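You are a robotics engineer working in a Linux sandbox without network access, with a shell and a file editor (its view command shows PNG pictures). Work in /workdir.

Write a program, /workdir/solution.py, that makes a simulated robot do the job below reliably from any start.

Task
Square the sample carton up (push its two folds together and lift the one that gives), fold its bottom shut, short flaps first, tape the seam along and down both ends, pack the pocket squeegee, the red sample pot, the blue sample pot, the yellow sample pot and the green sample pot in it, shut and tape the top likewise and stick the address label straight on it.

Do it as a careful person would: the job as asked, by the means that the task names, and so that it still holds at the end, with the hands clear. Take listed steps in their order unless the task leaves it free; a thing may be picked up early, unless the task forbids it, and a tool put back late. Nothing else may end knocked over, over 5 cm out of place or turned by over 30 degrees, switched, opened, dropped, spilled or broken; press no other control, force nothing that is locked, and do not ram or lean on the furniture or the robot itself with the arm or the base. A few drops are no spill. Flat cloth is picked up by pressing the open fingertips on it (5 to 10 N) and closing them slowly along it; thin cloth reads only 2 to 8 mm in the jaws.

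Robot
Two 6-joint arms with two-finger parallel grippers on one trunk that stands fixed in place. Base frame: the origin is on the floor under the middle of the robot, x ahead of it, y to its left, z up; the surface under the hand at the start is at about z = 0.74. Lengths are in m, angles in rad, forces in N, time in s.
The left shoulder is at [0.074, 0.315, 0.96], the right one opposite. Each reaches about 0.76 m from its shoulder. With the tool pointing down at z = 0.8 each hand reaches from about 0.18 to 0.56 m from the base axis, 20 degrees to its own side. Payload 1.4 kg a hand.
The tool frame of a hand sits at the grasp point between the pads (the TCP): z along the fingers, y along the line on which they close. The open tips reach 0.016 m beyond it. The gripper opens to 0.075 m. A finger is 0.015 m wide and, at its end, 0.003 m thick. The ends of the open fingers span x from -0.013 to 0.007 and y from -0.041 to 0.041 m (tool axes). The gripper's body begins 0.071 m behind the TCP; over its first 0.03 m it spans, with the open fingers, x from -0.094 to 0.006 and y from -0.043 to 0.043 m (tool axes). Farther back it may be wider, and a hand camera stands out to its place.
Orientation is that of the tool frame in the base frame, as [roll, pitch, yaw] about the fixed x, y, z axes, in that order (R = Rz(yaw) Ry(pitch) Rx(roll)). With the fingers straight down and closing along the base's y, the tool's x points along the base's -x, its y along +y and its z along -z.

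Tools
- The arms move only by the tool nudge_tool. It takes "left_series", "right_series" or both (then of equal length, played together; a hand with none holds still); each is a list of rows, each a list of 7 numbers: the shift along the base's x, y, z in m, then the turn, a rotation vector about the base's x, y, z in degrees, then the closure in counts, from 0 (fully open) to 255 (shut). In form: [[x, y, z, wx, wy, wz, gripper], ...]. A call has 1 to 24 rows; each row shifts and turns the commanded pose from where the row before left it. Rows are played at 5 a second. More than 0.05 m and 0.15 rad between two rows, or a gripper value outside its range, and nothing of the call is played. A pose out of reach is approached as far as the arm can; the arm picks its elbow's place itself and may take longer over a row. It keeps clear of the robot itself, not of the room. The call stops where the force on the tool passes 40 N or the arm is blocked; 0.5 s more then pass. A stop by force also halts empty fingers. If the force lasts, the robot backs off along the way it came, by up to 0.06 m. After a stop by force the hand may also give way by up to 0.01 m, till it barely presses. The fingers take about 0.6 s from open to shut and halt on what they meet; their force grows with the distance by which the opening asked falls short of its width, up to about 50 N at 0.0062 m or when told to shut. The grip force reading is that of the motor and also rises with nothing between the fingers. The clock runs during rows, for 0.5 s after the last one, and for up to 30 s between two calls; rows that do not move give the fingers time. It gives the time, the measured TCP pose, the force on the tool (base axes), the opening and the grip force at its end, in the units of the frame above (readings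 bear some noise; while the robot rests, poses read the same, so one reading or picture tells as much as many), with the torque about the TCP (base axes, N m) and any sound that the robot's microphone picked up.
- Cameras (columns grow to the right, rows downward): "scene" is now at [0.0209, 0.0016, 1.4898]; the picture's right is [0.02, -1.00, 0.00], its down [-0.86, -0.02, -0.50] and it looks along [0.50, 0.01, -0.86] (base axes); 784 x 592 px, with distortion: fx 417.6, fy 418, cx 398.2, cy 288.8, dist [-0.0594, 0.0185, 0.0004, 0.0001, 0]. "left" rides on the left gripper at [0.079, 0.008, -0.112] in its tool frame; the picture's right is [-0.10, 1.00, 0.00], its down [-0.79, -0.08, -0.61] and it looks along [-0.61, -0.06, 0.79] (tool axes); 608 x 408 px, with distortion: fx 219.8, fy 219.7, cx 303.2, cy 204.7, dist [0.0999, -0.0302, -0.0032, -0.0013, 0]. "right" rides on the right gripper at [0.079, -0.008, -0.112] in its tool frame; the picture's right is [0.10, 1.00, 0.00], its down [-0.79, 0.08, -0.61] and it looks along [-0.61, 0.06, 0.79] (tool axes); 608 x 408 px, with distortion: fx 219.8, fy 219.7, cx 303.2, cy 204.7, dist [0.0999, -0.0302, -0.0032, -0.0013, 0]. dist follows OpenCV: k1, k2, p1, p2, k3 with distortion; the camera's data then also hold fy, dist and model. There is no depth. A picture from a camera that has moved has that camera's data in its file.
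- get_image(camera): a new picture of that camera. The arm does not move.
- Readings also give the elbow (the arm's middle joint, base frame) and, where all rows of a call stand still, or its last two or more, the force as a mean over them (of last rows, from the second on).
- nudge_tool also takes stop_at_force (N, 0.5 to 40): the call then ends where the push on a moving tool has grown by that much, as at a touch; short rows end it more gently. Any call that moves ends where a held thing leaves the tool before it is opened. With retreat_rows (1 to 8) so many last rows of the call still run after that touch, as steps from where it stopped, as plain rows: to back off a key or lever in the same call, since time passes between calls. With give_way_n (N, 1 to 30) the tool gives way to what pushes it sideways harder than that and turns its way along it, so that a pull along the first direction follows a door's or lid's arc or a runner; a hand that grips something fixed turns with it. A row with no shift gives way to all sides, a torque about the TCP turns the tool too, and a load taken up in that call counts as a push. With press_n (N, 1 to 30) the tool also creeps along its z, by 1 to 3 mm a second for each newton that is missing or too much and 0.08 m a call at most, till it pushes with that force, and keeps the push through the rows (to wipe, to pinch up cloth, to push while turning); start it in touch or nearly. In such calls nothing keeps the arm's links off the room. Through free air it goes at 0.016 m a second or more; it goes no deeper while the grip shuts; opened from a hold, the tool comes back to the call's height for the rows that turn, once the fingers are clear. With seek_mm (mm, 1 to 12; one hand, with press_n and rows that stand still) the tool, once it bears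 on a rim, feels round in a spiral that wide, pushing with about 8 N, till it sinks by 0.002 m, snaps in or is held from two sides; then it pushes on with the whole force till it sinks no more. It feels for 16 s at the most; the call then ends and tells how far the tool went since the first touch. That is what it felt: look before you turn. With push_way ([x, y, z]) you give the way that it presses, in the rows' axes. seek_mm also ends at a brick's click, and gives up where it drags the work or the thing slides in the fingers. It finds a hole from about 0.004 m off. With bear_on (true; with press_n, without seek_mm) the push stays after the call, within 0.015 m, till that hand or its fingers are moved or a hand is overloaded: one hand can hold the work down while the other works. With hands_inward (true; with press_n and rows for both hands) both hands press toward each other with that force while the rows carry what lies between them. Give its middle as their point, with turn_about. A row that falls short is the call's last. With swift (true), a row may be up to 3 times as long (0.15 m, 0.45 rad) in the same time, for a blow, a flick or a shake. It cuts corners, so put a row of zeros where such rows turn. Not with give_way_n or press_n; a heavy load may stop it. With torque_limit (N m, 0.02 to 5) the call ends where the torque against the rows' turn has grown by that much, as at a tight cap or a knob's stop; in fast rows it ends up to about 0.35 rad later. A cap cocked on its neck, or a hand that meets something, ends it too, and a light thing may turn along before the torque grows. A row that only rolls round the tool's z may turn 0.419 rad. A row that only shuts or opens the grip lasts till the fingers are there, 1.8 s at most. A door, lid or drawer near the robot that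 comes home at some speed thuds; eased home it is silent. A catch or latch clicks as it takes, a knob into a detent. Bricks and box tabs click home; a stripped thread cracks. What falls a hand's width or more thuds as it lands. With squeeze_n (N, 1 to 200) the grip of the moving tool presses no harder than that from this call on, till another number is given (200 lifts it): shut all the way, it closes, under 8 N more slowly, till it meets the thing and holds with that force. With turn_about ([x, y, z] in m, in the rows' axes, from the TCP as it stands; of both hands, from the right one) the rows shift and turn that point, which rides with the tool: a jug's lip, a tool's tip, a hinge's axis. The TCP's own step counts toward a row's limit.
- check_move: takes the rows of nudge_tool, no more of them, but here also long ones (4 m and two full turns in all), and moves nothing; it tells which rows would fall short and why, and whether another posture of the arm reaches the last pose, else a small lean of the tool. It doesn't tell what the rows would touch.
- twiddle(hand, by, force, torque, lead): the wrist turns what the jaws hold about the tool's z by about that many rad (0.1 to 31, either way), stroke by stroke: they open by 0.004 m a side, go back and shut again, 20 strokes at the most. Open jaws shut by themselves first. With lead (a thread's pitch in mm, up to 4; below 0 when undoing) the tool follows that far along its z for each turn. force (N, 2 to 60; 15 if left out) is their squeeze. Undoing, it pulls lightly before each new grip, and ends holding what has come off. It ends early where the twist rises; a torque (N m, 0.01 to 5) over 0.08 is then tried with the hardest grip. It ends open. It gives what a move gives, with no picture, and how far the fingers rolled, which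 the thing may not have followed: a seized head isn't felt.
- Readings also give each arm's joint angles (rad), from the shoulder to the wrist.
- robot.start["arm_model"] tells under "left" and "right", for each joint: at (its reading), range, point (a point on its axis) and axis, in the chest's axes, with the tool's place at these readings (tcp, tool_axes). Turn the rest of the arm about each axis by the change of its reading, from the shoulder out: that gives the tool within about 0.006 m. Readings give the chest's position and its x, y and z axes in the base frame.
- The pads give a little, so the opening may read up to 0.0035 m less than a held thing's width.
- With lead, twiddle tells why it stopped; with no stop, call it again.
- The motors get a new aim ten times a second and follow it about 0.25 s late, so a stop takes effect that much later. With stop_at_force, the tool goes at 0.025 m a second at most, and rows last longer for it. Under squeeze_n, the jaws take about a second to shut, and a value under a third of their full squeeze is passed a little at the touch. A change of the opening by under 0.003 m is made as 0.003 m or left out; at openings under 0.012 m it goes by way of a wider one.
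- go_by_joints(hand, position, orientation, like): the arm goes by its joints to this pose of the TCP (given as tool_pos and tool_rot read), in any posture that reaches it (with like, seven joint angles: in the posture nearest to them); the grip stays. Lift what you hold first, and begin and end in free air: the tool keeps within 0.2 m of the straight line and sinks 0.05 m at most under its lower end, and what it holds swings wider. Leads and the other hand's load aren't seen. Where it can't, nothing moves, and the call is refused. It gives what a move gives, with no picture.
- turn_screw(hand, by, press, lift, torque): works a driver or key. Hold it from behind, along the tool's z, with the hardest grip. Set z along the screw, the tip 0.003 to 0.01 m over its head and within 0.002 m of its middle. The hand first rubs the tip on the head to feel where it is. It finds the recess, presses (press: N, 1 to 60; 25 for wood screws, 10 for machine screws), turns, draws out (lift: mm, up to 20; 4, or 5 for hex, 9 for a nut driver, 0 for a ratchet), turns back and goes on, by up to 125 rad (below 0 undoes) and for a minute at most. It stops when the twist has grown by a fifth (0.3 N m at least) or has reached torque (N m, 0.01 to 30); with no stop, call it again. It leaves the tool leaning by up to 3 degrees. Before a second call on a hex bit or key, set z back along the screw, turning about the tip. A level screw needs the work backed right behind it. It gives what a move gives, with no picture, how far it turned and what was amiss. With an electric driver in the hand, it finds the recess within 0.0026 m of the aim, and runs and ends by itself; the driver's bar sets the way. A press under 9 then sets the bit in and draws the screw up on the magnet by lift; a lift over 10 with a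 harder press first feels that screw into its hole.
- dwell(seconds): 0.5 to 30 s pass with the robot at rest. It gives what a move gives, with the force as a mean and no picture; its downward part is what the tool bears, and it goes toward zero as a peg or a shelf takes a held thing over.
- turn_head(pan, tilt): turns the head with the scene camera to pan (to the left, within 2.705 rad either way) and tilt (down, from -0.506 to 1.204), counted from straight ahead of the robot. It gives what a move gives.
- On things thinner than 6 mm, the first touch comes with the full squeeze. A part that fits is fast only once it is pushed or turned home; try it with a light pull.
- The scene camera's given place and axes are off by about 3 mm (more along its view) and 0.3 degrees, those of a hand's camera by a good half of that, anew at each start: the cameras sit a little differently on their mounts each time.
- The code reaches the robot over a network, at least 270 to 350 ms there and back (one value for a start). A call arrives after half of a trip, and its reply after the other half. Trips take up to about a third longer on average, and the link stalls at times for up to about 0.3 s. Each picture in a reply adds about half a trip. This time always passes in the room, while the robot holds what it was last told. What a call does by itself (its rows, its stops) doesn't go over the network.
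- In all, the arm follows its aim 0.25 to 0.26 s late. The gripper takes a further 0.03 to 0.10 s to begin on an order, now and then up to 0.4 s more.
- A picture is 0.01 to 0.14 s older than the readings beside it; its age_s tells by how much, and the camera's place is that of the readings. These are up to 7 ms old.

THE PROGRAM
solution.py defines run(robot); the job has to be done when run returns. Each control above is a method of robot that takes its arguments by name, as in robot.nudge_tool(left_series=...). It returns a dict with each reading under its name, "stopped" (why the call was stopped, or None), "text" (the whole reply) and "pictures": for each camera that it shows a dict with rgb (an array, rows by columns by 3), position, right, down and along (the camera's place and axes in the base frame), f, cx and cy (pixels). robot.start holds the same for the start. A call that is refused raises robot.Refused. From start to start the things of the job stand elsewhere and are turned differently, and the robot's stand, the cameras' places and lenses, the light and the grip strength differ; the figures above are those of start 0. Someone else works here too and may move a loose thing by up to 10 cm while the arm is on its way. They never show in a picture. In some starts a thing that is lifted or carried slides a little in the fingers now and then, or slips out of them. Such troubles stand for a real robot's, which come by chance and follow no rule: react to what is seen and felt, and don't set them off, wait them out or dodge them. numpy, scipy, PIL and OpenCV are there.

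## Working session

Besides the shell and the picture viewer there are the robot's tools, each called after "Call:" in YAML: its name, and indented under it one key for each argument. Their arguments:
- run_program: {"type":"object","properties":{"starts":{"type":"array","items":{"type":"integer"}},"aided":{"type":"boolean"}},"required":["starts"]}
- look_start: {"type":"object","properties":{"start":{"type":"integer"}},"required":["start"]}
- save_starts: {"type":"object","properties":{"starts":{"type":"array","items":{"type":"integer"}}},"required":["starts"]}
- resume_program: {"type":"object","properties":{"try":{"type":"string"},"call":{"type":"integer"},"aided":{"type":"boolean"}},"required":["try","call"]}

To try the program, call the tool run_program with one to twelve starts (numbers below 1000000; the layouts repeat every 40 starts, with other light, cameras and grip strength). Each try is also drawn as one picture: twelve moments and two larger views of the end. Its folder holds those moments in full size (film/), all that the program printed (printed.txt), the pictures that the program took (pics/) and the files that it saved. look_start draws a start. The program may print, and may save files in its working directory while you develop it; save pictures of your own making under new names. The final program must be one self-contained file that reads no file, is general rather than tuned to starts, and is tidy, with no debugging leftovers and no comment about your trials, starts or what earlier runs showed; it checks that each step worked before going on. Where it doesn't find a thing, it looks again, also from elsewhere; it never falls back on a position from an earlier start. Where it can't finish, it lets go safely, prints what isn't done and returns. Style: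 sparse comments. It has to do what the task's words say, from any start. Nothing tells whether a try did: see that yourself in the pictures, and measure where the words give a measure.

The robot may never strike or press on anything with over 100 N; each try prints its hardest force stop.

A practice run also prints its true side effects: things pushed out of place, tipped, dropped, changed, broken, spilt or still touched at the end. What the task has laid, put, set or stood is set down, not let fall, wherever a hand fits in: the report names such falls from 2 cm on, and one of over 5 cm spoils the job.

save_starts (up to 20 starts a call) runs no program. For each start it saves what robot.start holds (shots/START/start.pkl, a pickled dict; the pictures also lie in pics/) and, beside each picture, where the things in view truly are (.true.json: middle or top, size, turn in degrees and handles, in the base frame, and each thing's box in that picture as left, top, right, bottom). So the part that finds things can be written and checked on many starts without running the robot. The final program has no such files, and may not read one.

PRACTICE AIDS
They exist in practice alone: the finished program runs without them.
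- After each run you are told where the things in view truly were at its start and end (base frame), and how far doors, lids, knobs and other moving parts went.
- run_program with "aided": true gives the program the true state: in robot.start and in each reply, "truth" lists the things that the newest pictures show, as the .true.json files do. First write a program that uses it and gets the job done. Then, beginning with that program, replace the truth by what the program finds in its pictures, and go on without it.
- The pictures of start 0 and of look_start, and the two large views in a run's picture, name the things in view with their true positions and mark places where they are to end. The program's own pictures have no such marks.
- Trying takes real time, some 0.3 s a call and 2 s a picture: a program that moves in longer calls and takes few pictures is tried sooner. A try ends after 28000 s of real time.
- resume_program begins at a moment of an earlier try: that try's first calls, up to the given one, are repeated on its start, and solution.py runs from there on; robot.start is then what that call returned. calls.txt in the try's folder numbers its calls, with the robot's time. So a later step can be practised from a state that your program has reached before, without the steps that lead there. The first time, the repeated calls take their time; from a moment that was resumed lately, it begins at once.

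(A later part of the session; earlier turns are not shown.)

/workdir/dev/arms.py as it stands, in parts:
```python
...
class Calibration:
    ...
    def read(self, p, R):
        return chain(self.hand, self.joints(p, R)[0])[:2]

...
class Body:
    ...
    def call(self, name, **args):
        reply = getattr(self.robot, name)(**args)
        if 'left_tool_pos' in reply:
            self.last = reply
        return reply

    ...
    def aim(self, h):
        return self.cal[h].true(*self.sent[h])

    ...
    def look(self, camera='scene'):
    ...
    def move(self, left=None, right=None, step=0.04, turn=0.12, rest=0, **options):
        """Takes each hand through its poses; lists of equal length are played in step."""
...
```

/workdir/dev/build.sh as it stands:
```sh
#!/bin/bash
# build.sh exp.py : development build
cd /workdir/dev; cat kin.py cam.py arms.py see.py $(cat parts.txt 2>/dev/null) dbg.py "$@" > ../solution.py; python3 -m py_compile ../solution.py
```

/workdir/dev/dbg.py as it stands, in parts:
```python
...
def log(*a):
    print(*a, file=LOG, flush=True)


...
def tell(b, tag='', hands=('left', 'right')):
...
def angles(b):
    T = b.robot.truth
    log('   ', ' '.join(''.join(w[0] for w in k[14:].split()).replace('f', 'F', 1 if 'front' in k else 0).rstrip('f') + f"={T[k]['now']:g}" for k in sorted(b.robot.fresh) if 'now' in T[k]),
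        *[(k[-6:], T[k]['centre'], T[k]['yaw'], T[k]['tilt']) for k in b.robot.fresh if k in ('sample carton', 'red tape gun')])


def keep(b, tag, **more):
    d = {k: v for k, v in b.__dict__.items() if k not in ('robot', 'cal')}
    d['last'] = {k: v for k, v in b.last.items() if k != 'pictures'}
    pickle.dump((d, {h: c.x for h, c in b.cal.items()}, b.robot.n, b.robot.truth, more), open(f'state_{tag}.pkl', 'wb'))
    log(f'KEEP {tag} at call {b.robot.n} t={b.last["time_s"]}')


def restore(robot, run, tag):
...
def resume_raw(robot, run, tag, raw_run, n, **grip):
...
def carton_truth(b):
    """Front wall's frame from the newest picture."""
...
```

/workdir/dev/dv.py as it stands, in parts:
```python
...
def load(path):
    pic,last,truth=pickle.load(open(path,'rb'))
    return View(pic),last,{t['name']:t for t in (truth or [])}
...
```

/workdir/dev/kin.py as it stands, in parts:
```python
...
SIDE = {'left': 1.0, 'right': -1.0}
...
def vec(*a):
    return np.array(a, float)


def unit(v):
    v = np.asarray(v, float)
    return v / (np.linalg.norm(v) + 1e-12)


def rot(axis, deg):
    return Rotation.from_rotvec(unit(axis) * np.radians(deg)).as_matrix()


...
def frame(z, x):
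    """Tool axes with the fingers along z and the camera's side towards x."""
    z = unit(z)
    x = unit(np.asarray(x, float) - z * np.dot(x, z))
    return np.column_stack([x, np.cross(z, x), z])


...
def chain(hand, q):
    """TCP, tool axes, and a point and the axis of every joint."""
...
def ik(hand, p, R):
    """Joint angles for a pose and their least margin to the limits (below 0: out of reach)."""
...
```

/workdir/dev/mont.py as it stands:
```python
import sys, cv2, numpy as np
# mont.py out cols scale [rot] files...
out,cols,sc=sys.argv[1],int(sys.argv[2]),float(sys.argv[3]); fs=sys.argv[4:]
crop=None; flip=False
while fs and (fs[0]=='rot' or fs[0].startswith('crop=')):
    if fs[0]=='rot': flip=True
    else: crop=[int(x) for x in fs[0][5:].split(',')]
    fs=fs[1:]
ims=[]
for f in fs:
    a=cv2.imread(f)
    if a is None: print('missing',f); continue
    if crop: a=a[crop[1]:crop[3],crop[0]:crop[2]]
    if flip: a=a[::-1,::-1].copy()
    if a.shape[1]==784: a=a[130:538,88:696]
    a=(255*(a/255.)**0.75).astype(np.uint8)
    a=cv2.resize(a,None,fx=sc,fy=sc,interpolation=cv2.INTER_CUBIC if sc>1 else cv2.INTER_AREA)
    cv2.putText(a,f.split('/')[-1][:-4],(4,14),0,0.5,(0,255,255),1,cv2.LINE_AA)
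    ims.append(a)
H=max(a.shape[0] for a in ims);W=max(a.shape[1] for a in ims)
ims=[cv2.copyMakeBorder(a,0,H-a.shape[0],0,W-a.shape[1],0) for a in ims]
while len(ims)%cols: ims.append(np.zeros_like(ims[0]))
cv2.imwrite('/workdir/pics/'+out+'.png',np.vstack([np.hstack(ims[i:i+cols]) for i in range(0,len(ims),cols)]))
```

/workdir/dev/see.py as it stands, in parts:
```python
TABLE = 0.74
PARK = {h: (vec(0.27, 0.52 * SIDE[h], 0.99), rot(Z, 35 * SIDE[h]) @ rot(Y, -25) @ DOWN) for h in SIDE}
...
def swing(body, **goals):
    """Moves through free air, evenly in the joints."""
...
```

View /workdir/pics/a.png

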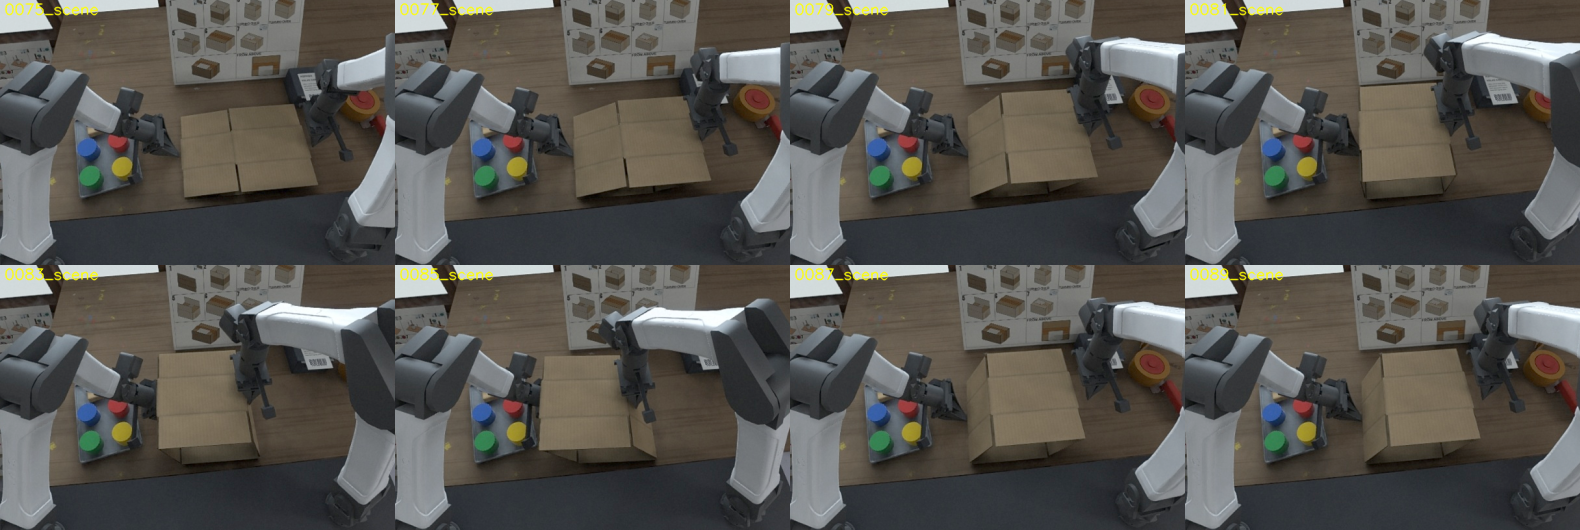

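```bash
cd /workdir/dev
cat > e10.py <<'EOF'


def run(robot):
    b, m = restore(robot, '015_start16', 'sq')
    o, C = vec(0.339, -0.071, TABLE), rot(Z, -91)
    U, V = C[:, 0], C[:, 1]
    at = lambda u, v, w: o + C @ vec(u, v, w)
    RR = frame(-Z, -V)
    p, R = b.aim('left')
    b.move(left=(p + 0.02 * Z, R)); b.move(left=(p + 0.09 * U + 0.02 * Z, R), right=(at(0.3, 0, 0.22), RR), step=0.012)
    b.move(left=(p + 0.2 * Z, R)); swing(b, left=PARK['left'])
    b.look(); angles(b)
    o, C = carton_truth(b); U, V = C[:, 0], C[:, 1]
    def top(th, deep=0.0, ahead=0.0):
        t = np.radians(th)
        return at(0.085 + 0.152 * np.cos(t) - ahead, 0, 0.004 + 0.152 * np.sin(t) + 0.016 - deep), RR
    now = 65
    for goal in (145, 158, 170):
        b.move(right=top(now, -0.03)); b.move(right=top(now, 0.008), step=0.01)
        b.move(right=[top(a, 0.012, 0.015 * np.sin(np.radians(a))) for a in np.linspace(now, goal, 16)], step=0.012)
        tell(b, f'th {goal}'); b.look(); angles(b)
        b.move(right=[top(a, 0.0) for a in np.linspace(goal, 95, 10)] + [top(95, -0.05)], step=0.015)
        b.look(); angles(b)
        now = [b.robot.truth[k]['now'] for k in b.robot.fresh if k.endswith(('left wall', 'right wall'))][0]
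        o, C = carton_truth(b); U, V = C[:, 0], C[:, 1]
        keep(b, f'sq{goal}', o=o, C=C)
EOF
./build.sh e10.py
```

```text
(no output)
```

Call:
resume_program:
  try: "015_start16"
  call: 87
  aided: true

```text
start 16: the program ran to its end; ended at 228 s after 26 calls; force stops 0; side effects: none; picture: runs/016_start16/film.png
truly, at the start (base frame, m): sample carton middle [0.407, -0.03, 0.742], turned -85.0 degrees; pocket squeegee middle [0.456, 0.258, 0.755], turned 105.0 degrees; sample carton inside top [0.363, -0.034, 0.818], turned -85.0 degrees; red sample pot middle [0.387, 0.2, 0.765], turned 90.0 degrees; blue sample pot middle [0.37, 0.285, 0.765], turned 99.0 degrees; yellow sample pot middle [0.304, 0.183, 0.765], turned 108.0 degrees; green sample pot middle [0.287, 0.268, 0.765], turned 117.0 degrees; address label middle [0.483, -0.394, 0.815], turned -91.0 degrees; sample carton front bottom flap middle [0.319, -0.038, 0.742], turned to 0.0 degrees (shut 90.0, open 0.0); sample carton left bottom flap middle [0.32, -0.007, 0.748], turned to 0.0 degrees (shut 90.0, open 0.0); sample carton back bottom flap middle [0.331, -0.187, 0.751], turned to 0.0 degrees (shut 90.0, open 0.0); goods tray middle [0.379, 0.243, 0.746], turned 102.0 degrees; sample carton left wall middle [0.405, 0.0, 0.748], turned to 2.0 degrees (shut 90.0, open 0.0); sample carton back wall middle [0.419, -0.18, 0.751], turned to 178.0 degrees (shut 90.0, open 0.0); sample carton left top flap middle [0.49, 0.006, 0.748], turned to 0.0 degrees (shut 90.0, open 0.0); sample carton front top flap middle [0.496, -0.023, 0.742], turned to 0.0 degrees (shut 90.0, open 0.0)
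truly, at the end (base frame, m): sample carton middle [0.321, 0.022, 0.742], turned -85.0 degrees; pocket squeegee middle [0.456, 0.258, 0.755], turned 105.0 degrees; sample carton inside top [0.277, 0.018, 0.818], turned -85.0 degrees; red sample pot middle [0.387, 0.2, 0.765], turned 90.0 degrees; blue sample pot middle [0.37, 0.285, 0.765], turned 99.0 degrees; yellow sample pot middle [0.304, 0.183, 0.765], turned 108.0 degrees; green sample pot middle [0.287, 0.268, 0.765], turned 117.0 degrees; address label middle [0.483, -0.394, 0.815], turned -91.0 degrees; sample carton back wall middle [0.332, -0.108, 0.82], turned to 150.4 degrees (shut 90.0, open 0.0); sample carton back top flap middle [0.421, -0.101, 0.82], turned to 0.1 degrees (shut 90.0, open 0.0); sample carton back bottom flap middle [0.244, -0.116, 0.82], turned to 0.0 degrees (shut 90.0, open 0.0); sample carton right bottom flap middle [0.251, -0.156, 0.779], turned to -0.0 degrees (shut 90.0, open 0.0); sample carton left wall middle [0.318, 0.062, 0.782], turned to 29.6 degrees (shut 90.0, open 0.0); sample carton left top flap middle [0.402, 0.069, 0.782], turned to 0.5 degrees (shut 90.0, open 0.0); sample carton left bottom flap middle [0.233, 0.055, 0.782], turned to 0.0 degrees (shut 90.0, open 0.0); sample carton front top flap middle [0.41, 0.029, 0.742], turned to 0.4 degrees (shut 90.0, open 0.0)
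truly, parts that move: sample carton front bottom flap turns from 90 (shut) to 0 (open) degrees: 0 at the start, 0 to 0.4 on the way, 0.3 at the end; sample carton left bottom flap turns from 90 (shut) to 0 (open) degrees: 0 at the start, 0 to 0 on the way, 0 at the end; sample carton back bottom flap turns from 90 (shut) to 0 (open) degrees: 0 at the start, 0 to 0 on the way, 0 at the end; sample carton left wall turns from 90 (shut) to 0 (open) degrees: 2 at the start, 2 to 124.7 on the way, 29.6 at the end; sample carton back wall turns from 90 (shut) to 0 (open) degrees: 178 at the start, 55.3 to 178 on the way, 150.4 at the end; sample carton left top flap turns from 90 (shut) to 0 (open) degrees: 0 at the start, 0 to 1.8 on the way, 0.5 at the end; sample carton front top flap turns from 90 (shut) to 0 (open) degrees: 0 at the start, 0 to 0.8 on the way, 0.4 at the end; sample carton right wall turns from 90 (shut) to 0 (open) degrees: 36.7 at the start, 9.1 to 124.7 on the way, 29.6 at the end
```

```bash
cd /workdir; cat runs/016_start16/log.txt | cut -c1-230; python3 dev/mont.py a 4 0.65 $(ls runs/016_start16/v/*.jpg | tail -8)
```

```text
    bb=0 bt=0.1 bw=118.6 lw=61.4 rb=-0 rw=61.4 ('carton', [0.335, -0.161, 0.742], -90.0, 0) ('pe gun', [0.407, -0.555, 0.769], 7.0, 0)
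#96 t=187.4 th 145 | l [271. 518. 990.] lag [ 1. -2. -0.] [-0.6  0.2 -0.1] F [ 1.  0. -1.] w 0.0 | r [ 335. -118.  839.] lag [ 0. -5.  3.] [-0.4  0.3 -0.1] F [-2. -2.  1.] w 0.0
    bb=0 bt=0.1 bw=149.5 Ft=0.7 lt=1 lw=30.5 rb=-0 rw=30.5 ('carton', [0.328, -0.02, 0.742], -85.0, 0)
    bb=0 bt=0.1 bw=139.7 Ft=0.7 lw=40.3 rb=-0 rw=40.3 ('carton', [0.328, -0.02, 0.742], -85.0, 0)
KEEP sq145 at call 99 t=191.6
#103 t=203.0 th 158 | l [271. 518. 990.] lag [ 1. -2. -0.] [-0.6  0.2 -0.1] F [ 1.  1. -1.] w 0.0 | r [325.  37. 810.] lag [ 2. -4.  5.] [ 0. -0. -0.] F [-2. -2.  0.] w 0.0
    bb=0 bt=0.1 bw=146.5 Fb=0.3 Ft=0.7 lb=0 lt=1 lw=33.5 ('carton', [0.325, 0.0, 0.742], -85.0, 0)
    bb=0 bt=0.1 bw=139.7 lb=0 lt=1 lw=40.3 rb=-0 rw=40.3 ('carton', [0.325, -0.001, 0.742], -85.0, 0)
KEEP sq158 at call 106 t=209.0
#110 t=221.2 th 170 | l [271. 518. 990.] lag [ 1. -2. -0.] [-0.6  0.2 -0.1] F [ 0.  0. -1.] w 0.0 | r [322.  62. 781.] lag [ 3. -4.  7.] [ 0.1 -0.  -0. ] F [-3. -3.  1.] w 0.0
    bt=0.1 bw=164.9 Fb=0.3 Ft=0.4 lb=0 lt=0.5 lw=15.1 ('carton', [0.321, 0.022, 0.742], -85.0, 0)
    bb=0 bt=0.1 bw=150.4 lb=0 lt=0.5 lw=29.6 rb=-0 rw=29.6 ('carton', [0.321, 0.022, 0.742], -85.0, 0)
KEEP sq170 at call 113 t=227.1
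```

View /workdir/pics/a.png

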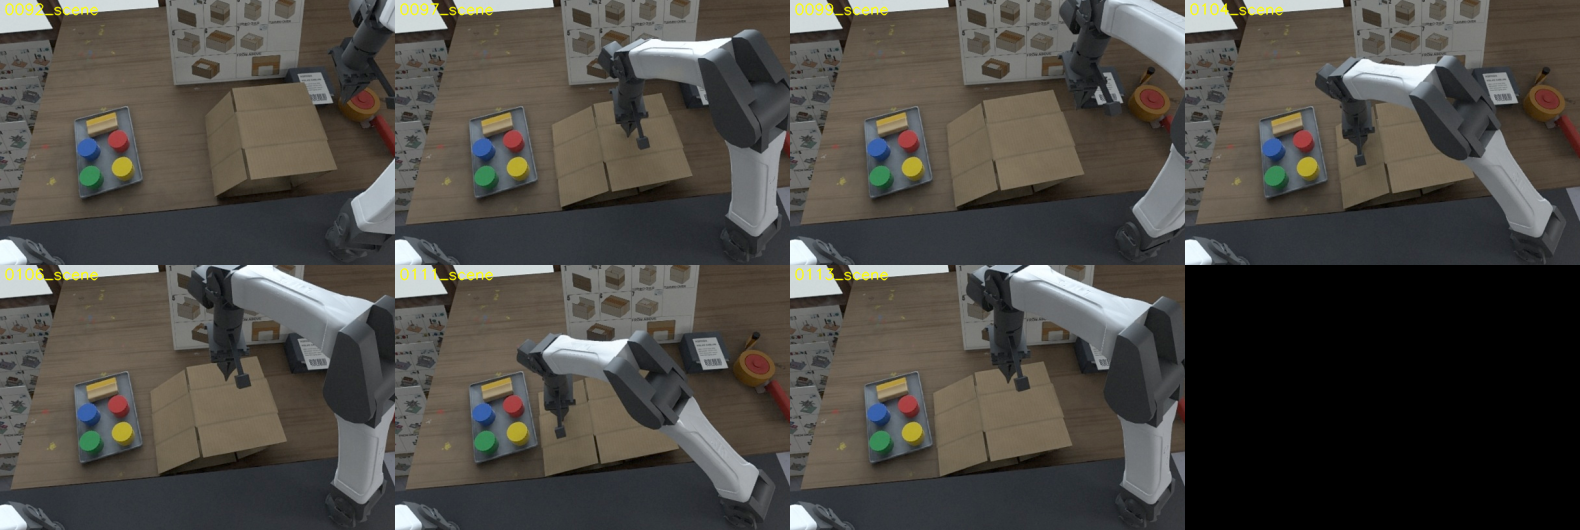

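```bash
cd /workdir/dev
python3 - <<'EOF'
s=open('e10.py').read()
s=s[:s.index("    b.move(left=(p + 0.2 * Z, R)); swing")]+"""    b.look(); angles(b)
    o, C = carton_truth(b); U, V = C[:, 0], C[:, 1]
    def left(u, w, tilt=48):
        RL = frame(np.sin(np.radians(tilt)) * U - np.cos(np.radians(tilt)) * Z, -V)
        return at(u, -0.01, w) - RL @ vec(-0.003, 0, 0.016), RL
    def fold(th, deep=0.0, steep=0.0):
        t = np.radians(th)
        f = at(0.105 + 0.152 * np.cos(t), -0.025, 0.004 + 0.152 * np.sin(t))
        d = unit(unit(at(-0.105, -0.025, 0) - f) - steep * Z)
        return f + deep * d - 0.008 * Z + 0.011 * U, RR
    b.move(left=left(-0.108, -0.004), right=fold(60, -0.03), step=0.012)
    b.move(right=[fold(a, 0.018) for a in range(60, 121, 5)], step=0.012)
    tell(b, '120'); b.look(); angles(b)
    b.move(right=[fold(120, 0.022, 1.0)], step=0.012)
    b.move(left=[left(-0.2, 0.04), left(-0.26, 0.14)], step=0.02)
    tell(b, '120 alone'); b.look(); angles(b)
    keep(b, 'alone', o=o, C=C)
    for goal in (150, 162):
        b.move(right=[fold(a, 0.012, 1.0) for a in np.linspace(120, goal, 8)], step=0.012)
        tell(b, f'th {goal}'); b.look(); angles(b)
    b.move(right=[fold(a, 0.0, 1.0) for a in np.linspace(goal, 80, 14)], step=0.015)
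    b.look(); angles(b)
    b.move(right=fold(80, -0.08))
    keep(b, 'sq', o=o, C=C)
"""
open('e10.py','w').write(s)
EOF
./build.sh e10.py
```

```text
(no output)
```

Call:
resume_program:
  try: "015_start16"
  call: 87
  aided: true

```text
start 16: the program ran to its end; ended at 203 s after 18 calls; force stops 0; side effects: parcel back is still touched; picture: runs/017_start16/film.png
truly, at the start (base frame, m): sample carton middle [0.407, -0.03, 0.742], turned -85.0 degrees; pocket squeegee middle [0.456, 0.258, 0.755], turned 105.0 degrees; sample carton inside top [0.363, -0.034, 0.818], turned -85.0 degrees; red sample pot middle [0.387, 0.2, 0.765], turned 90.0 degrees; blue sample pot middle [0.37, 0.285, 0.765], turned 99.0 degrees; yellow sample pot middle [0.304, 0.183, 0.765], turned 108.0 degrees; green sample pot middle [0.287, 0.268, 0.765], turned 117.0 degrees; address label middle [0.483, -0.394, 0.815], turned -91.0 degrees; sample carton front bottom flap middle [0.319, -0.038, 0.742], turned to 0.0 degrees (shut 90.0, open 0.0); sample carton left bottom flap middle [0.32, -0.007, 0.748], turned to 0.0 degrees (shut 90.0, open 0.0); sample carton back bottom flap middle [0.331, -0.187, 0.751], turned to 0.0 degrees (shut 90.0, open 0.0); goods tray middle [0.379, 0.243, 0.746], turned 102.0 degrees; sample carton left wall middle [0.405, 0.0, 0.748], turned to 2.0 degrees (shut 90.0, open 0.0); sample carton back wall middle [0.419, -0.18, 0.751], turned to 178.0 degrees (shut 90.0, open 0.0); sample carton left top flap middle [0.49, 0.006, 0.748], turned to 0.0 degrees (shut 90.0, open 0.0); sample carton front top flap middle [0.496, -0.023, 0.742], turned to 0.0 degrees (shut 90.0, open 0.0)
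truly, at the end (base frame, m): sample carton middle [0.335, -0.037, 0.742], turned -92.0 degrees; pocket squeegee middle [0.456, 0.258, 0.755], turned 105.0 degrees; sample carton inside top [0.291, -0.035, 0.818], turned -92.0 degrees; red sample pot middle [0.387, 0.2, 0.765], turned 90.0 degrees; blue sample pot middle [0.37, 0.285, 0.765], turned 99.0 degrees; yellow sample pot middle [0.304, 0.183, 0.765], turned 108.0 degrees; green sample pot middle [0.287, 0.268, 0.765], turned 117.0 degrees; address label middle [0.483, -0.394, 0.815], turned -91.0 degrees; sample carton back wall middle [0.338, 0.038, 0.876], turned to 60.3 degrees (shut 90.0, open 0.0); sample carton left wall middle [0.34, 0.107, 0.808], turned to 119.7 degrees (shut 90.0, open 0.0); sample carton back bottom flap middle [0.249, 0.041, 0.876], turned to 0.0 degrees (shut 90.0, open 0.0); sample carton left bottom flap middle [0.255, 0.11, 0.808], turned to 0.0 degrees (shut 90.0, open 0.0); sample carton back top flap middle [0.426, 0.036, 0.876], turned to 0.0 degrees (shut 90.0, open 0.0); sample carton left top flap middle [0.424, 0.104, 0.808], turned to 1.2 degrees (shut 90.0, open 0.0); goods tray middle [0.379, 0.243, 0.746], turned 102.0 degrees; sample carton front bottom flap middle [0.247, -0.034, 0.742], turned to 0.4 degrees (shut 90.0, open 0.0)
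truly, parts that move: sample carton front bottom flap turns from 90 (shut) to 0 (open) degrees: 0 at the start, 0 to 0.4 on the way, 0.4 at the end; sample carton left bottom flap turns from 90 (shut) to 0 (open) degrees: 0 at the start, 0 to 0 on the way, 0 at the end; sample carton back bottom flap turns from 90 (shut) to 0 (open) degrees: 0 at the start, 0 to 0 on the way, 0 at the end; sample carton left wall turns from 90 (shut) to 0 (open) degrees: 2 at the start, 2 to 129.1 on the way, 119.7 at the end; sample carton back wall turns from 90 (shut) to 0 (open) degrees: 178 at the start, 50.9 to 178 on the way, 60.3 at the end; sample carton left top flap turns from 90 (shut) to 0 (open) degrees: 0 at the start, 0 to 1.7 on the way, 1.2 at the end; sample carton front top flap turns from 90 (shut) to 0 (open) degrees: 0 at the start, 0 to 0 on the way, 0 at the end; sample carton right wall turns from 90 (shut) to 0 (open) degrees: 65.2 at the start, 62.4 to 129.1 on the way, 119.8 at the end
```

```bash
cd /workdir; cat runs/017_start16/log.txt | cut -c1-230; python3 dev/mont.py a 3 0.65 $(ls runs/017_start16/v/*.jpg | tail -6)
```

```text
    bb=0 bt=0 bw=117.6 Fb=0.4 lb=0 lt=1.4 lw=62.4 rb=-0 rw=62.4 ('carton', [0.336, -0.162, 0.749], -90.0, 4)
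#93 t=180.1 120 | l [326. -41. 751.] lag [3. 1. 4.] [-0.3 -0.3 -0.1] F [-0.  2.  2.] w 0.0 | r [ 305. -213.  856.] lag [ -6. -23.   1.] [-4.7  1.3 -0. ] F [ 2. -6.  2.] w 0.0
    bb=0 bt=0 bw=54.7 Fb=0.4 lb=0 lt=1.4 lw=125.3 rb=-0 rw=125.3 ('carton', [0.331, -0.167, 0.747], -93.0, 3)
#96 t=184.9 120 alone | l [322. 110. 888.] lag [-1. -0. -3.] [0.3 0.4 0.1] F [ 1. -1. -1.] w 0.0 | r [ 312. -202.  852.] lag [ 1. -8.  4.] [-1.3 -0.3 -0.2] F [-0. -2.  3.] w 0.0
    bb=0 bw=61.3 Fb=0.4 lb=0 lt=1.3 lw=118.7 rb=-0 rt=-0 rw=118.7 ('carton', [0.334, -0.142, 0.742], -91.0, 0)
KEEP alone at call 97 t=184.9
#98 t=187.9 th 150 | l [322. 110. 888.] lag [-1. -0. -3.] [0.3 0.4 0.1] F [ 1. -0. -1.] w 0.0 | r [ 313. -148.  803.] lag [ 2. -6.  2.] [-1.1 -0.2 -0.3] F [-1. -1.  3.] w 0.0
    bb=0 bw=52.9 Fb=0.4 lb=0 lt=1.2 lw=127.1 rb=-0 rt=-0 rw=127.1 ('carton', [0.334, -0.071, 0.742], -92.0, 0)
#100 t=193.5 th 162 | l [322. 110. 889.] lag [-1. -0. -2.] [0.  0.5 0.1] F [-1.  1. -1.] w 0.0 | r [ 314. -136.  778.] lag [ 3. -8.  6.] [-1.3 -0.4 -0.3] F [-1. -2.  3.] w 0.0
    bb=0 bt=0 bw=60.1 lb=0 lw=119.9 rb=-0 rt=-0 rw=119.9 ('carton', [0.336, -0.037, 0.742], -92.0, 0)
    bb=0 bt=0 bw=60.2 lb=0 lt=1.2 lw=119.8 rw=119.8 ('carton', [0.335, -0.037, 0.742], -92.0, 0)
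KEEP sq at call 105 t=203.0
```

View /workdir/pics/a.png

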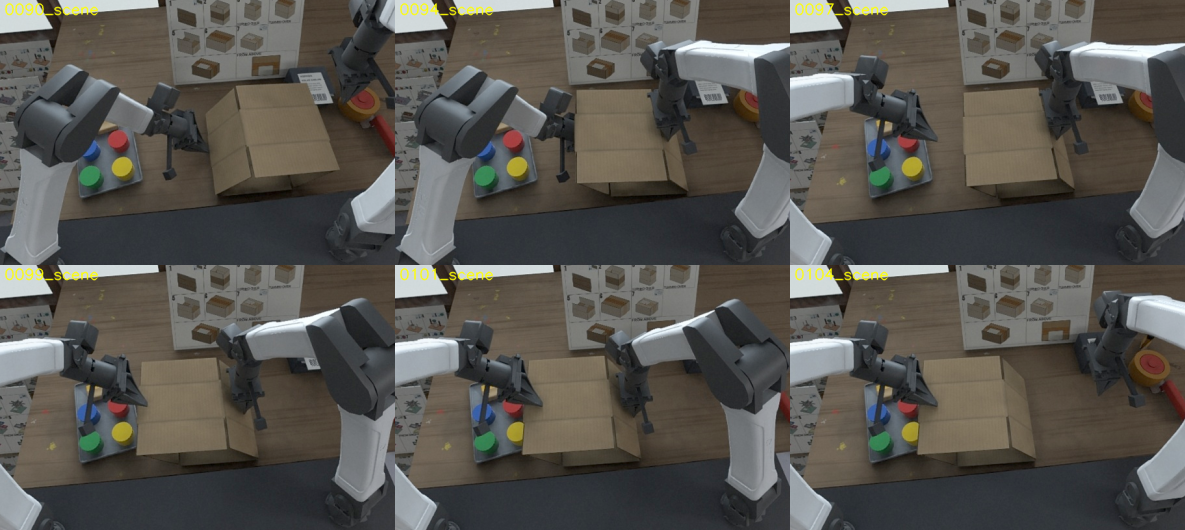

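```bash
cd /workdir/dev
cat > e11.py <<'EOF'


def wall_angle(b):
    T = b.robot.truth
    for k in b.robot.fresh:
        if k.endswith(('left wall', 'right wall')): return T[k]['now']
    return 180 - T['sample carton back wall']['now']


def run(robot):
    b, m = restore(robot, '017_start16', 'alone')
    o, C = vec(0.334, -0.142, TABLE), rot(Z, -91)
    U, V = C[:, 0], C[:, 1]
    at = lambda u, v, w: o + C @ vec(u, v, w)
    RL = frame(-Z + 0.3 * U, -V)
    def top(th, deep=0.0):
        t = np.radians(th)
        return at(-0.01 + 0.152 * np.cos(t), 0, 0.004 + 0.152 * np.sin(t) - deep) - RL @ vec(0, 0, 0.016), RL
    b.move(left=[(b.aim('left')[0] + 0.05 * Z, RL), top(118, -0.03)])
    b.move(left=top(120, 0.006), step=0.01)
    p, R = b.aim('right')
    b.move(right=[(p + 0.1 * U + 0.03 * Z, R), (p + 0.15 * U + 0.1 * Z, R)])
    tell(b, 'handed'); b.look(); angles(b)
    now = 120
    for goal in (150, 160):
        b.move(left=[top(a, 0.006) for a in np.linspace(now, goal, 10)], step=0.012)
        tell(b, f'th {goal}'); b.look(); angles(b)
        b.move(left=[top(a, 0.004) for a in np.linspace(goal, 112, 10)], step=0.012)
        keep(b, f'at{goal}')
        now = 112
        b.look(); angles(b)
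    b.move(left=[top(100, 0.0), top(95, -0.04)], step=0.012)
    b.look(); angles(b)
    keep(b, 'sq', o=o, C=C)
EOF
./build.sh e11.py
```

```text
(no output)
```

Call:
resume_program:
  try: "017_start16"
  call: 97
  aided: true

```text
start 16: the program ran to its end; ended at 213 s after 14 calls; force stops 0; side effects: parcel back is still touched; picture: runs/018_start16/film.png
truly, at the start (base frame, m): sample carton middle [0.407, -0.03, 0.742], turned -85.0 degrees; pocket squeegee middle [0.456, 0.258, 0.755], turned 105.0 degrees; sample carton inside top [0.363, -0.034, 0.818], turned -85.0 degrees; red sample pot middle [0.387, 0.2, 0.765], turned 90.0 degrees; blue sample pot middle [0.37, 0.285, 0.765], turned 99.0 degrees; yellow sample pot middle [0.304, 0.183, 0.765], turned 108.0 degrees; green sample pot middle [0.287, 0.268, 0.765], turned 117.0 degrees; address label middle [0.483, -0.394, 0.815], turned -91.0 degrees; sample carton front bottom flap middle [0.319, -0.038, 0.742], turned to 0.0 degrees (shut 90.0, open 0.0); sample carton left bottom flap middle [0.32, -0.007, 0.748], turned to 0.0 degrees (shut 90.0, open 0.0); sample carton back bottom flap middle [0.331, -0.187, 0.751], turned to 0.0 degrees (shut 90.0, open 0.0); goods tray middle [0.379, 0.243, 0.746], turned 102.0 degrees; sample carton left wall middle [0.405, 0.0, 0.748], turned to 2.0 degrees (shut 90.0, open 0.0); sample carton back wall middle [0.419, -0.18, 0.751], turned to 178.0 degrees (shut 90.0, open 0.0); sample carton left top flap middle [0.49, 0.006, 0.748], turned to 0.0 degrees (shut 90.0, open 0.0); sample carton front top flap middle [0.496, -0.023, 0.742], turned to 0.0 degrees (shut 90.0, open 0.0)
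truly, at the end (base frame, m): sample carton middle [0.32, -0.245, 0.843], turned -98.0 degrees; yellow sample pot middle [0.304, 0.183, 0.765], turned 108.0 degrees; address label middle [0.483, -0.394, 0.815], turned -91.0 degrees; sample carton back wall middle [0.342, -0.094, 0.862], turned to 79.7 degrees (shut 90.0, open 0.0); sample carton right wall middle [0.327, -0.2, 0.955], turned to 100.3 degrees (shut 90.0, open 0.0); sample carton right top flap middle [0.411, -0.213, 0.955], turned to -0.1 degrees (shut 90.0, open 0.0); sample carton back top flap middle [0.43, -0.107, 0.862], turned to 0.0 degrees (shut 90.0, open 0.0); sample carton right bottom flap middle [0.243, -0.188, 0.955], turned to -0.1 degrees (shut 90.0, open 0.0); sample carton back bottom flap middle [0.255, -0.081, 0.862], turned to 0.0 degrees (shut 90.0, open 0.0); sample carton front top flap middle [0.408, -0.258, 0.843], turned to 0.8 degrees (shut 90.0, open 0.0); sample carton front bottom flap middle [0.232, -0.232, 0.843], turned to 0.4 degrees (shut 90.0, open 0.0); sample carton left wall middle [0.336, -0.139, 0.75], turned to 100.3 degrees (shut 90.0, open 0.0); sample carton left top flap middle [0.42, -0.151, 0.751], turned to 1.1 degrees (shut 90.0, open 0.0); sample carton left bottom flap middle [0.252, -0.126, 0.75], turned to 0.0 degrees (shut 90.0, open 0.0); label feeder middle [0.509, -0.394, 0.777], turned -91.0 degrees; red tape gun middle [0.407, -0.555, 0.769], turned 7.0 degrees
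truly, parts that move: sample carton front bottom flap turns from 90 (shut) to 0 (open) degrees: 0 at the start, 0 to 0.4 on the way, 0.4 at the end; sample carton left bottom flap turns from 90 (shut) to 0 (open) degrees: 0 at the start, 0 to 0 on the way, 0 at the end; sample carton back bottom flap turns from 90 (shut) to 0 (open) degrees: 0 at the start, 0 to 0 on the way, 0 at the end; sample carton left wall turns from 90 (shut) to 0 (open) degrees: 2 at the start, 2 to 135 on the way, 100.3 at the end; sample carton back wall turns from 90 (shut) to 0 (open) degrees: 178 at the start, 45 to 178 on the way, 79.7 at the end; sample carton left top flap turns from 90 (shut) to 0 (open) degrees: 0 at the start, 0 to 1.7 on the way, 1.1 at the end; sample carton front top flap turns from 90 (shut) to 0 (open) degrees: 0 at the start, 0 to 0.8 on the way, 0.8 at the end; sample carton right wall turns from 90 (shut) to 0 (open) degrees: 65.2 at the start, 62.4 to 135 on the way, 100.3 at the end
```

```bash
cd /workdir; cat runs/018_start16/log.txt | cut -c1-230; python3 dev/mont.py a 3 0.65 $(ls runs/018_start16/v/*.jpg | tail -6)
```

```text
#100 t=192.0 handed | l [336. -54. 891.] lag [ 0. -2.  6.] [-0.2 -0.1  0.2] F [ 2. -1.  4.] w 0.0 | r [ 310. -344.  943.] lag [ 1. -0. -4.] [ 0.   0.5 -0. ] F [-0.  1. -2.] w 0.0
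    bb=0 bt=0 bw=59 lb=0 lt=1.3 lw=121 rb=-0 rt=-0 rw=121 ('carton', [0.334, -0.146, 0.742], -91.0, 0)
#102 t=195.4 th 150 | l [337. -15. 864.] lag [  0. -19.  35.] [-6.2  1.3 -0.2] F [ 2. -0. 13.] w 0.0 | r [ 310. -344.  943.] lag [ 2. -0. -4.] [-0.   0.4 -0. ] F [ 0.  0. -1.] w 0.0
    bb=0 bt=0 bw=45 Fb=0.4 lb=0 lt=1.3 lw=135 rw=135 ('carton', [0.334, -0.145, 0.749], -91.0, 4)
KEEP at150 at call 104 t=198.8
    bb=0 bt=0 bw=66.9 Fb=0.4 lb=0 lt=1.3 lw=113.1 rb=-0 rt=-0 rw=113.1 ('carton', [0.334, -0.146, 0.742], -91.0, 0)
#106 t=204.1 th 160 | l [336.  17. 809.] lag [-1.  1.  3.] [-0.6  1.6  0.3] F [ 1. -0.  1.] w 0.0 | r [ 310. -344.  943.] lag [ 2. -0. -4.] [-0.   0.4 -0. ] F [ 0. -0. -1.] w 0.0
    bb=0 bt=0 bw=45.9 lb=0 lt=1.1 lw=134.1 rb=-0.1 rw=134.1 ('carton', [0.335, -0.166, 0.818], -91.0, 46)
KEEP at160 at call 108 t=209.2
    bb=0 bt=0 bw=79.7 Ft=0.8 lt=1.1 lw=100.3 rb=-0.1 rt=-0.1 rw=100.3 ('carton', [0.325, -0.219, 0.846], -95.0, 79)
    bb=0 bt=0 bw=79.7 Fb=0.4 Ft=0.8 lb=0 lt=1.1 lw=100.3 rb=-0.1 rt=-0.1 rw=100.3 ('carton', [0.32, -0.245, 0.843], -98.0, 73)
KEEP sq at call 111 t=212.0
```

View /workdir/pics/a.png

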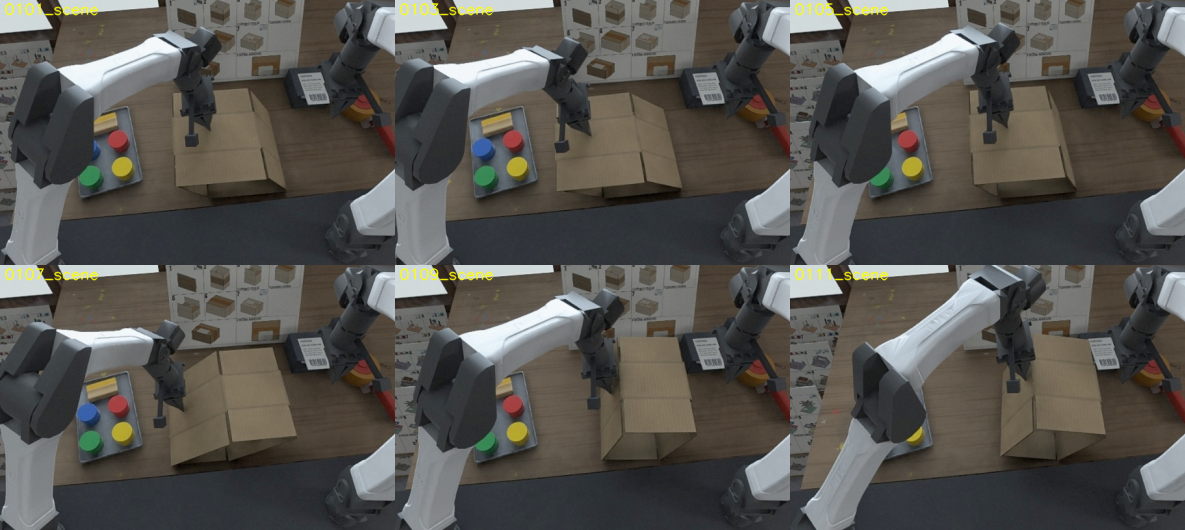

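```bash
cd /workdir/dev
cat >> dbg.py <<'EOF'


def wall_angle(b):
    T = b.robot.truth
    for k in b.robot.fresh:
        if k.endswith(('left wall', 'right wall')): return T[k]['now']
    return 180 - T['sample carton back wall']['now']
EOF
cat > e12.py <<'EOF'


def run(robot):
    b, m = resume_raw(robot, '017_start16', 'alone', '018_start16', 103)
    o, C = vec(0.334, -0.145, TABLE), rot(Z, -91)
    U, V = C[:, 0], C[:, 1]
    at = lambda u, v, w: o + C @ vec(u, v, w)
    RL = frame(-Z + 0.3 * U, -V)
    def top(th, deep=0.0):
        t = np.radians(th)
        return at(-0.01 + 0.152 * np.cos(t), 0, 0.004 + 0.152 * np.sin(t) - deep) - RL @ vec(0, 0, 0.016), RL
    b.move(left=top(137, 0.008), step=0.01)
    b.call('dwell', seconds=30); b.look(); angles(b)
    b.move(left=[top(a, 0.003) for a in np.linspace(135, 95, 10)] + [top(90, -0.05)], step=0.012)
    b.look(); angles(b)
    b.call('dwell', seconds=10); b.look(); angles(b)
    keep(b, 'sq')
    o, C = carton_truth(b); U, V = C[:, 0], C[:, 1]
    # back top flap: fold down with a fingertip, several depths
    RL = frame(-Z + 0.3 * U, -V)
    th = np.radians(wall_angle(b)); uc, top_w = 0.15 * np.cos(th), 0.004 + 0.15 * np.sin(th)
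    log('hinge', uc, top_w)
    RR = frame(-Z, -V)
    def flap(a, r=0.055, deep=0.0):
        t = np.radians(a)
        return at(uc, -0.051 - r * np.cos(t) + deep * np.sin(t), top_w - r * np.sin(t) - deep * np.cos(t)) - RR @ vec(0.007 if a < 10 else -0.013, 0, 0.016), RR
    b.move(left=top(np.degrees(th), -0.02)); b.move(left=(at(uc - 0.09, 0.03, top_w + 0.016 - 0.003), RL), step=0.01)
    b.move(right=(at(0.2, -0.1, 0.25), RR)); b.move(right=flap(-25))
    for goal in (30, 60):
        b.move(right=[flap(a) for a in range(0, goal + 1, 10)], step=0.012)
        tell(b, f'flap {goal}'); b.look(); angles(b)
        b.move(right=[flap(a) for a in range(goal, -21, -10)], step=0.015)
        b.look(); angles(b)
EOF
./build.sh e12.py
```

```text
(no output)
```

Call:
resume_program:
  try: "018_start16"
  call: 103
  aided: true

```text
start 16: the program ran to its end; ended at 264 s after 19 calls; force stops 0; side effects: none; picture: runs/019_start16/film.png
truly, at the start (base frame, m): sample carton middle [0.407, -0.03, 0.742], turned -85.0 degrees; pocket squeegee middle [0.456, 0.258, 0.755], turned 105.0 degrees; sample carton inside top [0.363, -0.034, 0.818], turned -85.0 degrees; red sample pot middle [0.387, 0.2, 0.765], turned 90.0 degrees; blue sample pot middle [0.37, 0.285, 0.765], turned 99.0 degrees; yellow sample pot middle [0.304, 0.183, 0.765], turned 108.0 degrees; green sample pot middle [0.287, 0.268, 0.765], turned 117.0 degrees; address label middle [0.483, -0.394, 0.815], turned -91.0 degrees; sample carton front bottom flap middle [0.319, -0.038, 0.742], turned to 0.0 degrees (shut 90.0, open 0.0); sample carton left bottom flap middle [0.32, -0.007, 0.748], turned to 0.0 degrees (shut 90.0, open 0.0); sample carton back bottom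 flap middle [0.331, -0.187, 0.751], turned to 0.0 degrees (shut 90.0, open 0.0); goods tray middle [0.379, 0.243, 0.746], turned 102.0 degrees; sample carton left wall middle [0.405, 0.0, 0.748], turned to 2.0 degrees (shut 90.0, open 0.0); sample carton back wall middle [0.419, -0.18, 0.751], turned to 178.0 degrees (shut 90.0, open 0.0); sample carton left top flap middle [0.49, 0.006, 0.748], turned to 0.0 degrees (shut 90.0, open 0.0); sample carton front top flap middle [0.496, -0.023, 0.742], turned to 0.0 degrees (shut 90.0, open 0.0)
truly, at the end (base frame, m): sample carton middle [0.345, -0.203, 0.742], turned -88.0 degrees; pocket squeegee middle [0.456, 0.258, 0.755], turned 105.0 degrees; red sample pot middle [0.387, 0.2, 0.765], turned 90.0 degrees; blue sample pot middle [0.37, 0.285, 0.765], turned 99.0 degrees; yellow sample pot middle [0.304, 0.183, 0.765], turned 108.0 degrees; green sample pot middle [0.287, 0.268, 0.765], turned 117.0 degrees; address label middle [0.483, -0.394, 0.815], turned -91.0 degrees; sample carton back bottom flap middle [0.256, -0.198, 0.894], turned to 1.6 degrees (shut 90.0, open 0.0); sample carton left wall middle [0.342, -0.092, 0.819], turned to 92.7 degrees (shut 90.0, open 0.0); sample carton left top flap middle [0.427, -0.091, 0.819], turned to 1.3 degrees (shut 90.0, open 0.0); sample carton back wall middle [0.345, -0.195, 0.895], turned to 87.3 degrees (shut 90.0, open 0.0); sample carton left bottom flap middle [0.257, -0.094, 0.818], turned to -1.3 degrees (shut 90.0, open 0.0); sample carton back top flap middle [0.433, -0.193, 0.895], turned to 0.0 degrees (shut 90.0, open 0.0); sample carton front bottom flap middle [0.256, -0.205, 0.743], turned to 1.3 degrees (shut 90.0, open 0.0); sample carton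 right bottom flap middle [0.263, -0.308, 0.819], turned to -0.0 degrees (shut 90.0, open 0.0); sample carton right wall middle [0.347, -0.306, 0.819], turned to 92.7 degrees (shut 90.0, open 0.0)
truly, parts that move: sample carton front bottom flap turns from 90 (shut) to 0 (open) degrees: 0 at the start, 0 to 1.9 on the way, 1.3 at the end; sample carton left bottom flap turns from 90 (shut) to 0 (open) degrees: 0 at the start, -1.3 to 0 on the way, -1.3 at the end; sample carton back bottom flap turns from 90 (shut) to 0 (open) degrees: 0 at the start, 0 to 12.1 on the way, 1.6 at the end; sample carton left wall turns from 90 (shut) to 0 (open) degrees: 2 at the start, 2 to 135 on the way, 92.7 at the end; sample carton back wall turns from 90 (shut) to 0 (open) degrees: 178 at the start, 45 to 178 on the way, 87.3 at the end; sample carton left top flap turns from 90 (shut) to 0 (open) degrees: 0 at the start, 0 to 1.3 on the way, 1.3 at the end; sample carton front top flap turns from 90 (shut) to 0 (open) degrees: 0 at the start, 0 to 0 on the way, 0 at the end; sample carton right wall turns from 90 (shut) to 0 (open) degrees: 118.7 at the start, 92.7 to 135 on the way, 92.7 at the end
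```

```bash
cd /workdir; cat runs/019_start16/log.txt | cut -c1-230; python3 dev/mont.py a 3 0.65 $(ls runs/019_start16/v/*.jpg | tail -6)
```

```text
    bb=0 bt=0 bw=45 Fb=0.4 lb=0 lt=1.3 lw=135 rw=135 ('carton', [0.334, -0.146, 0.742], -91.0, 0)
    bb=0 bt=0 bw=87.3 Fb=0.4 lb=0 lt=1.3 lw=92.7 rb=-0 rt=-0 rw=92.7 ('carton', [0.334, -0.146, 0.742], -91.0, 0)
    bb=0 bt=0 bw=87.3 Fb=0.4 lb=0 lt=1.3 lw=92.7 rb=-0 rt=-0 rw=92.7 ('carton', [0.334, -0.146, 0.742], -91.0, 0)
KEEP sq at call 110 t=244.2
hinge -0.007065967606446416 0.1538334812442955
#115 t=254.0 flap 30 | l [363. -51. 909.] lag [-3. -2.  2.] [-0.2  0.9 -0. ] F [-0. -1.  2.] w 0.0 | r [ 229. -123.  896.] lag [ 6. 14. 14.] [ 4.  -1.  -0.3] F [-4.  1.  8.] w 0.0
    bb=12.1 bt=0 bw=72.8 Fb=1.9 lb=-1.2 lt=1.3 lw=107.2 rb=-0 rt=-0 rw=107.2 ('carton', [0.331, -0.147, 0.743], -94.0, 2)
    bb=1.6 bt=0 bw=77.7 Fb=1.3 lb=-1.2 lt=1.3 lw=102.3 rb=-0 rt=-0 rw=102.3 ('carton', [0.331, -0.147, 0.742], -94.0, 0)
#119 t=260.0 flap 60 | l [364. -51. 909.] lag [-2. -2.  3.] [-0.3  0.6 -0. ] F [ 1. -1.  1.] w 0.0 | r [ 245. -128.  868.] lag [ 3. 10.  5.] [ 2.7  0.1 -0.5] F [1. 2. 3.] w 0.0
    bb=4 bt=0 bw=46.7 Fb=1.3 lb=-1.3 lt=1.3 lw=133.3 rb=-0 rw=133.3 ('carton', [0.348, -0.199, 0.743], -89.0, 1)
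    bb=1.6 bt=0 bw=87.3 Fb=1.3 lb=-1.3 lt=1.3 lw=92.7 rb=-0 rw=92.7 ('carton', [0.345, -0.203, 0.742], -88.0, 0)
```

View /workdir/pics/a.png

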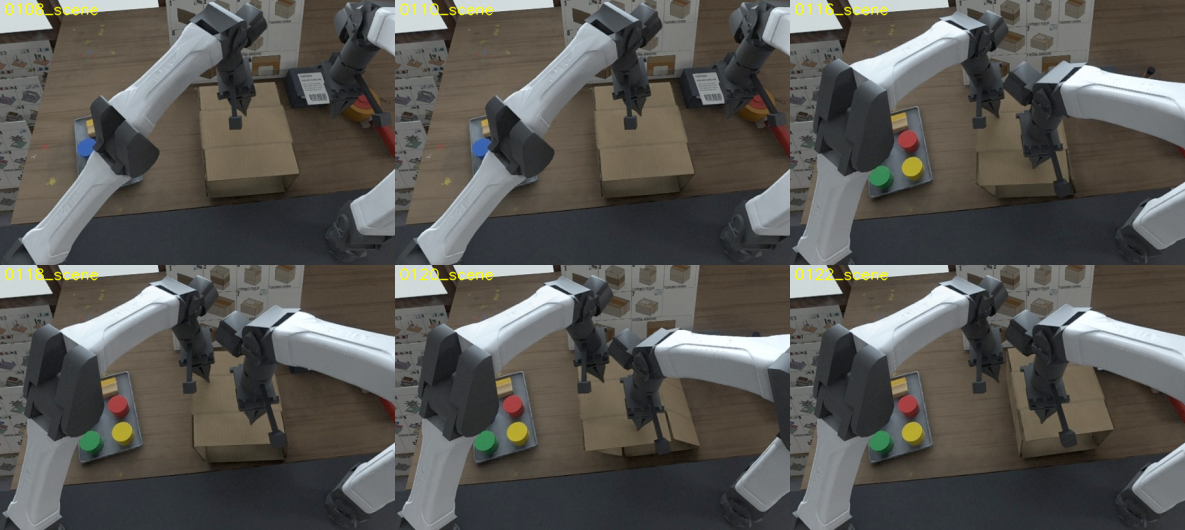

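```bash
cd /workdir/dev
cat > t3.py <<'EOF'
exec(open('dv.py').read())
D=[];T=[]
for f in sorted(glob.glob('/workdir/runs/*/raw.pkl')):
    for n,tag,sent,last in pickle.load(open(f,'rb')):
        for h in SIDE:
            p=np.array(last[h+'_tool_pos']);R=Rotation.from_euler('xyz',last[h+'_tool_rot']).as_matrix()
            q=ik(h,p,R)[0]; q0=ik(h,*sent[h])[0]
            _,_,P,A=chain(h,q)
            F=np.array(last.get(h+'_mean force',last[h+'_force']));M=np.array(last[h+'_moment'])
            tau=np.array([a@(np.cross(p-pt,F)+M) for pt,a in zip(P,A)])
            if np.abs(q-q0).max()>1e-4: D.append(q-q0);T.append(tau)
D=np.array(D);T=np.array(T)
for j in range(6):
    k=(D[:,j]@T[:,j])/(D[:,j]@D[:,j]); print(j+1,'k',round(k,1),'res',np.std(T[:,j]-k*D[:,j]).round(3),'range',D[:,j].min().round(3),D[:,j].max().round(3), 'median abs',np.median(abs(D[:,j])).round(4))
print([k for k in last])
EOF
python3 t3.py
```

```text
1 k 71.4 res 0.472 range -0.107 0.005 median abs 0.0105
2 k 80.5 res 0.636 range -0.04 0.014 median abs 0.01
3 k 54.6 res 0.419 range -0.052 0.009 median abs 0.0043
4 k 6.5 res 0.358 range -0.016 0.206 median abs 0.0145
5 k 11.6 res 0.173 range -0.098 0.224 median abs 0.0108
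6 k 9.7 res 0.075 range -0.128 0.015 median abs 0.0058
['stopped', 'time_s', 'left_tool_pos', 'left_tool_rot', 'left_force', 'left_moment', 'left_gripper_width', 'left_finger_force', 'left_joint angles', 'left_elbow', 'right_tool_pos', 'right_tool_rot', 'right_force', 'right_moment', 'right_gripper_width', 'right_finger_force', 'right_joint angles', 'right_elbow', "right joints allow a turn about the tool's z of", 'chest position', 'chest axes', 'head pan, tilt']
```

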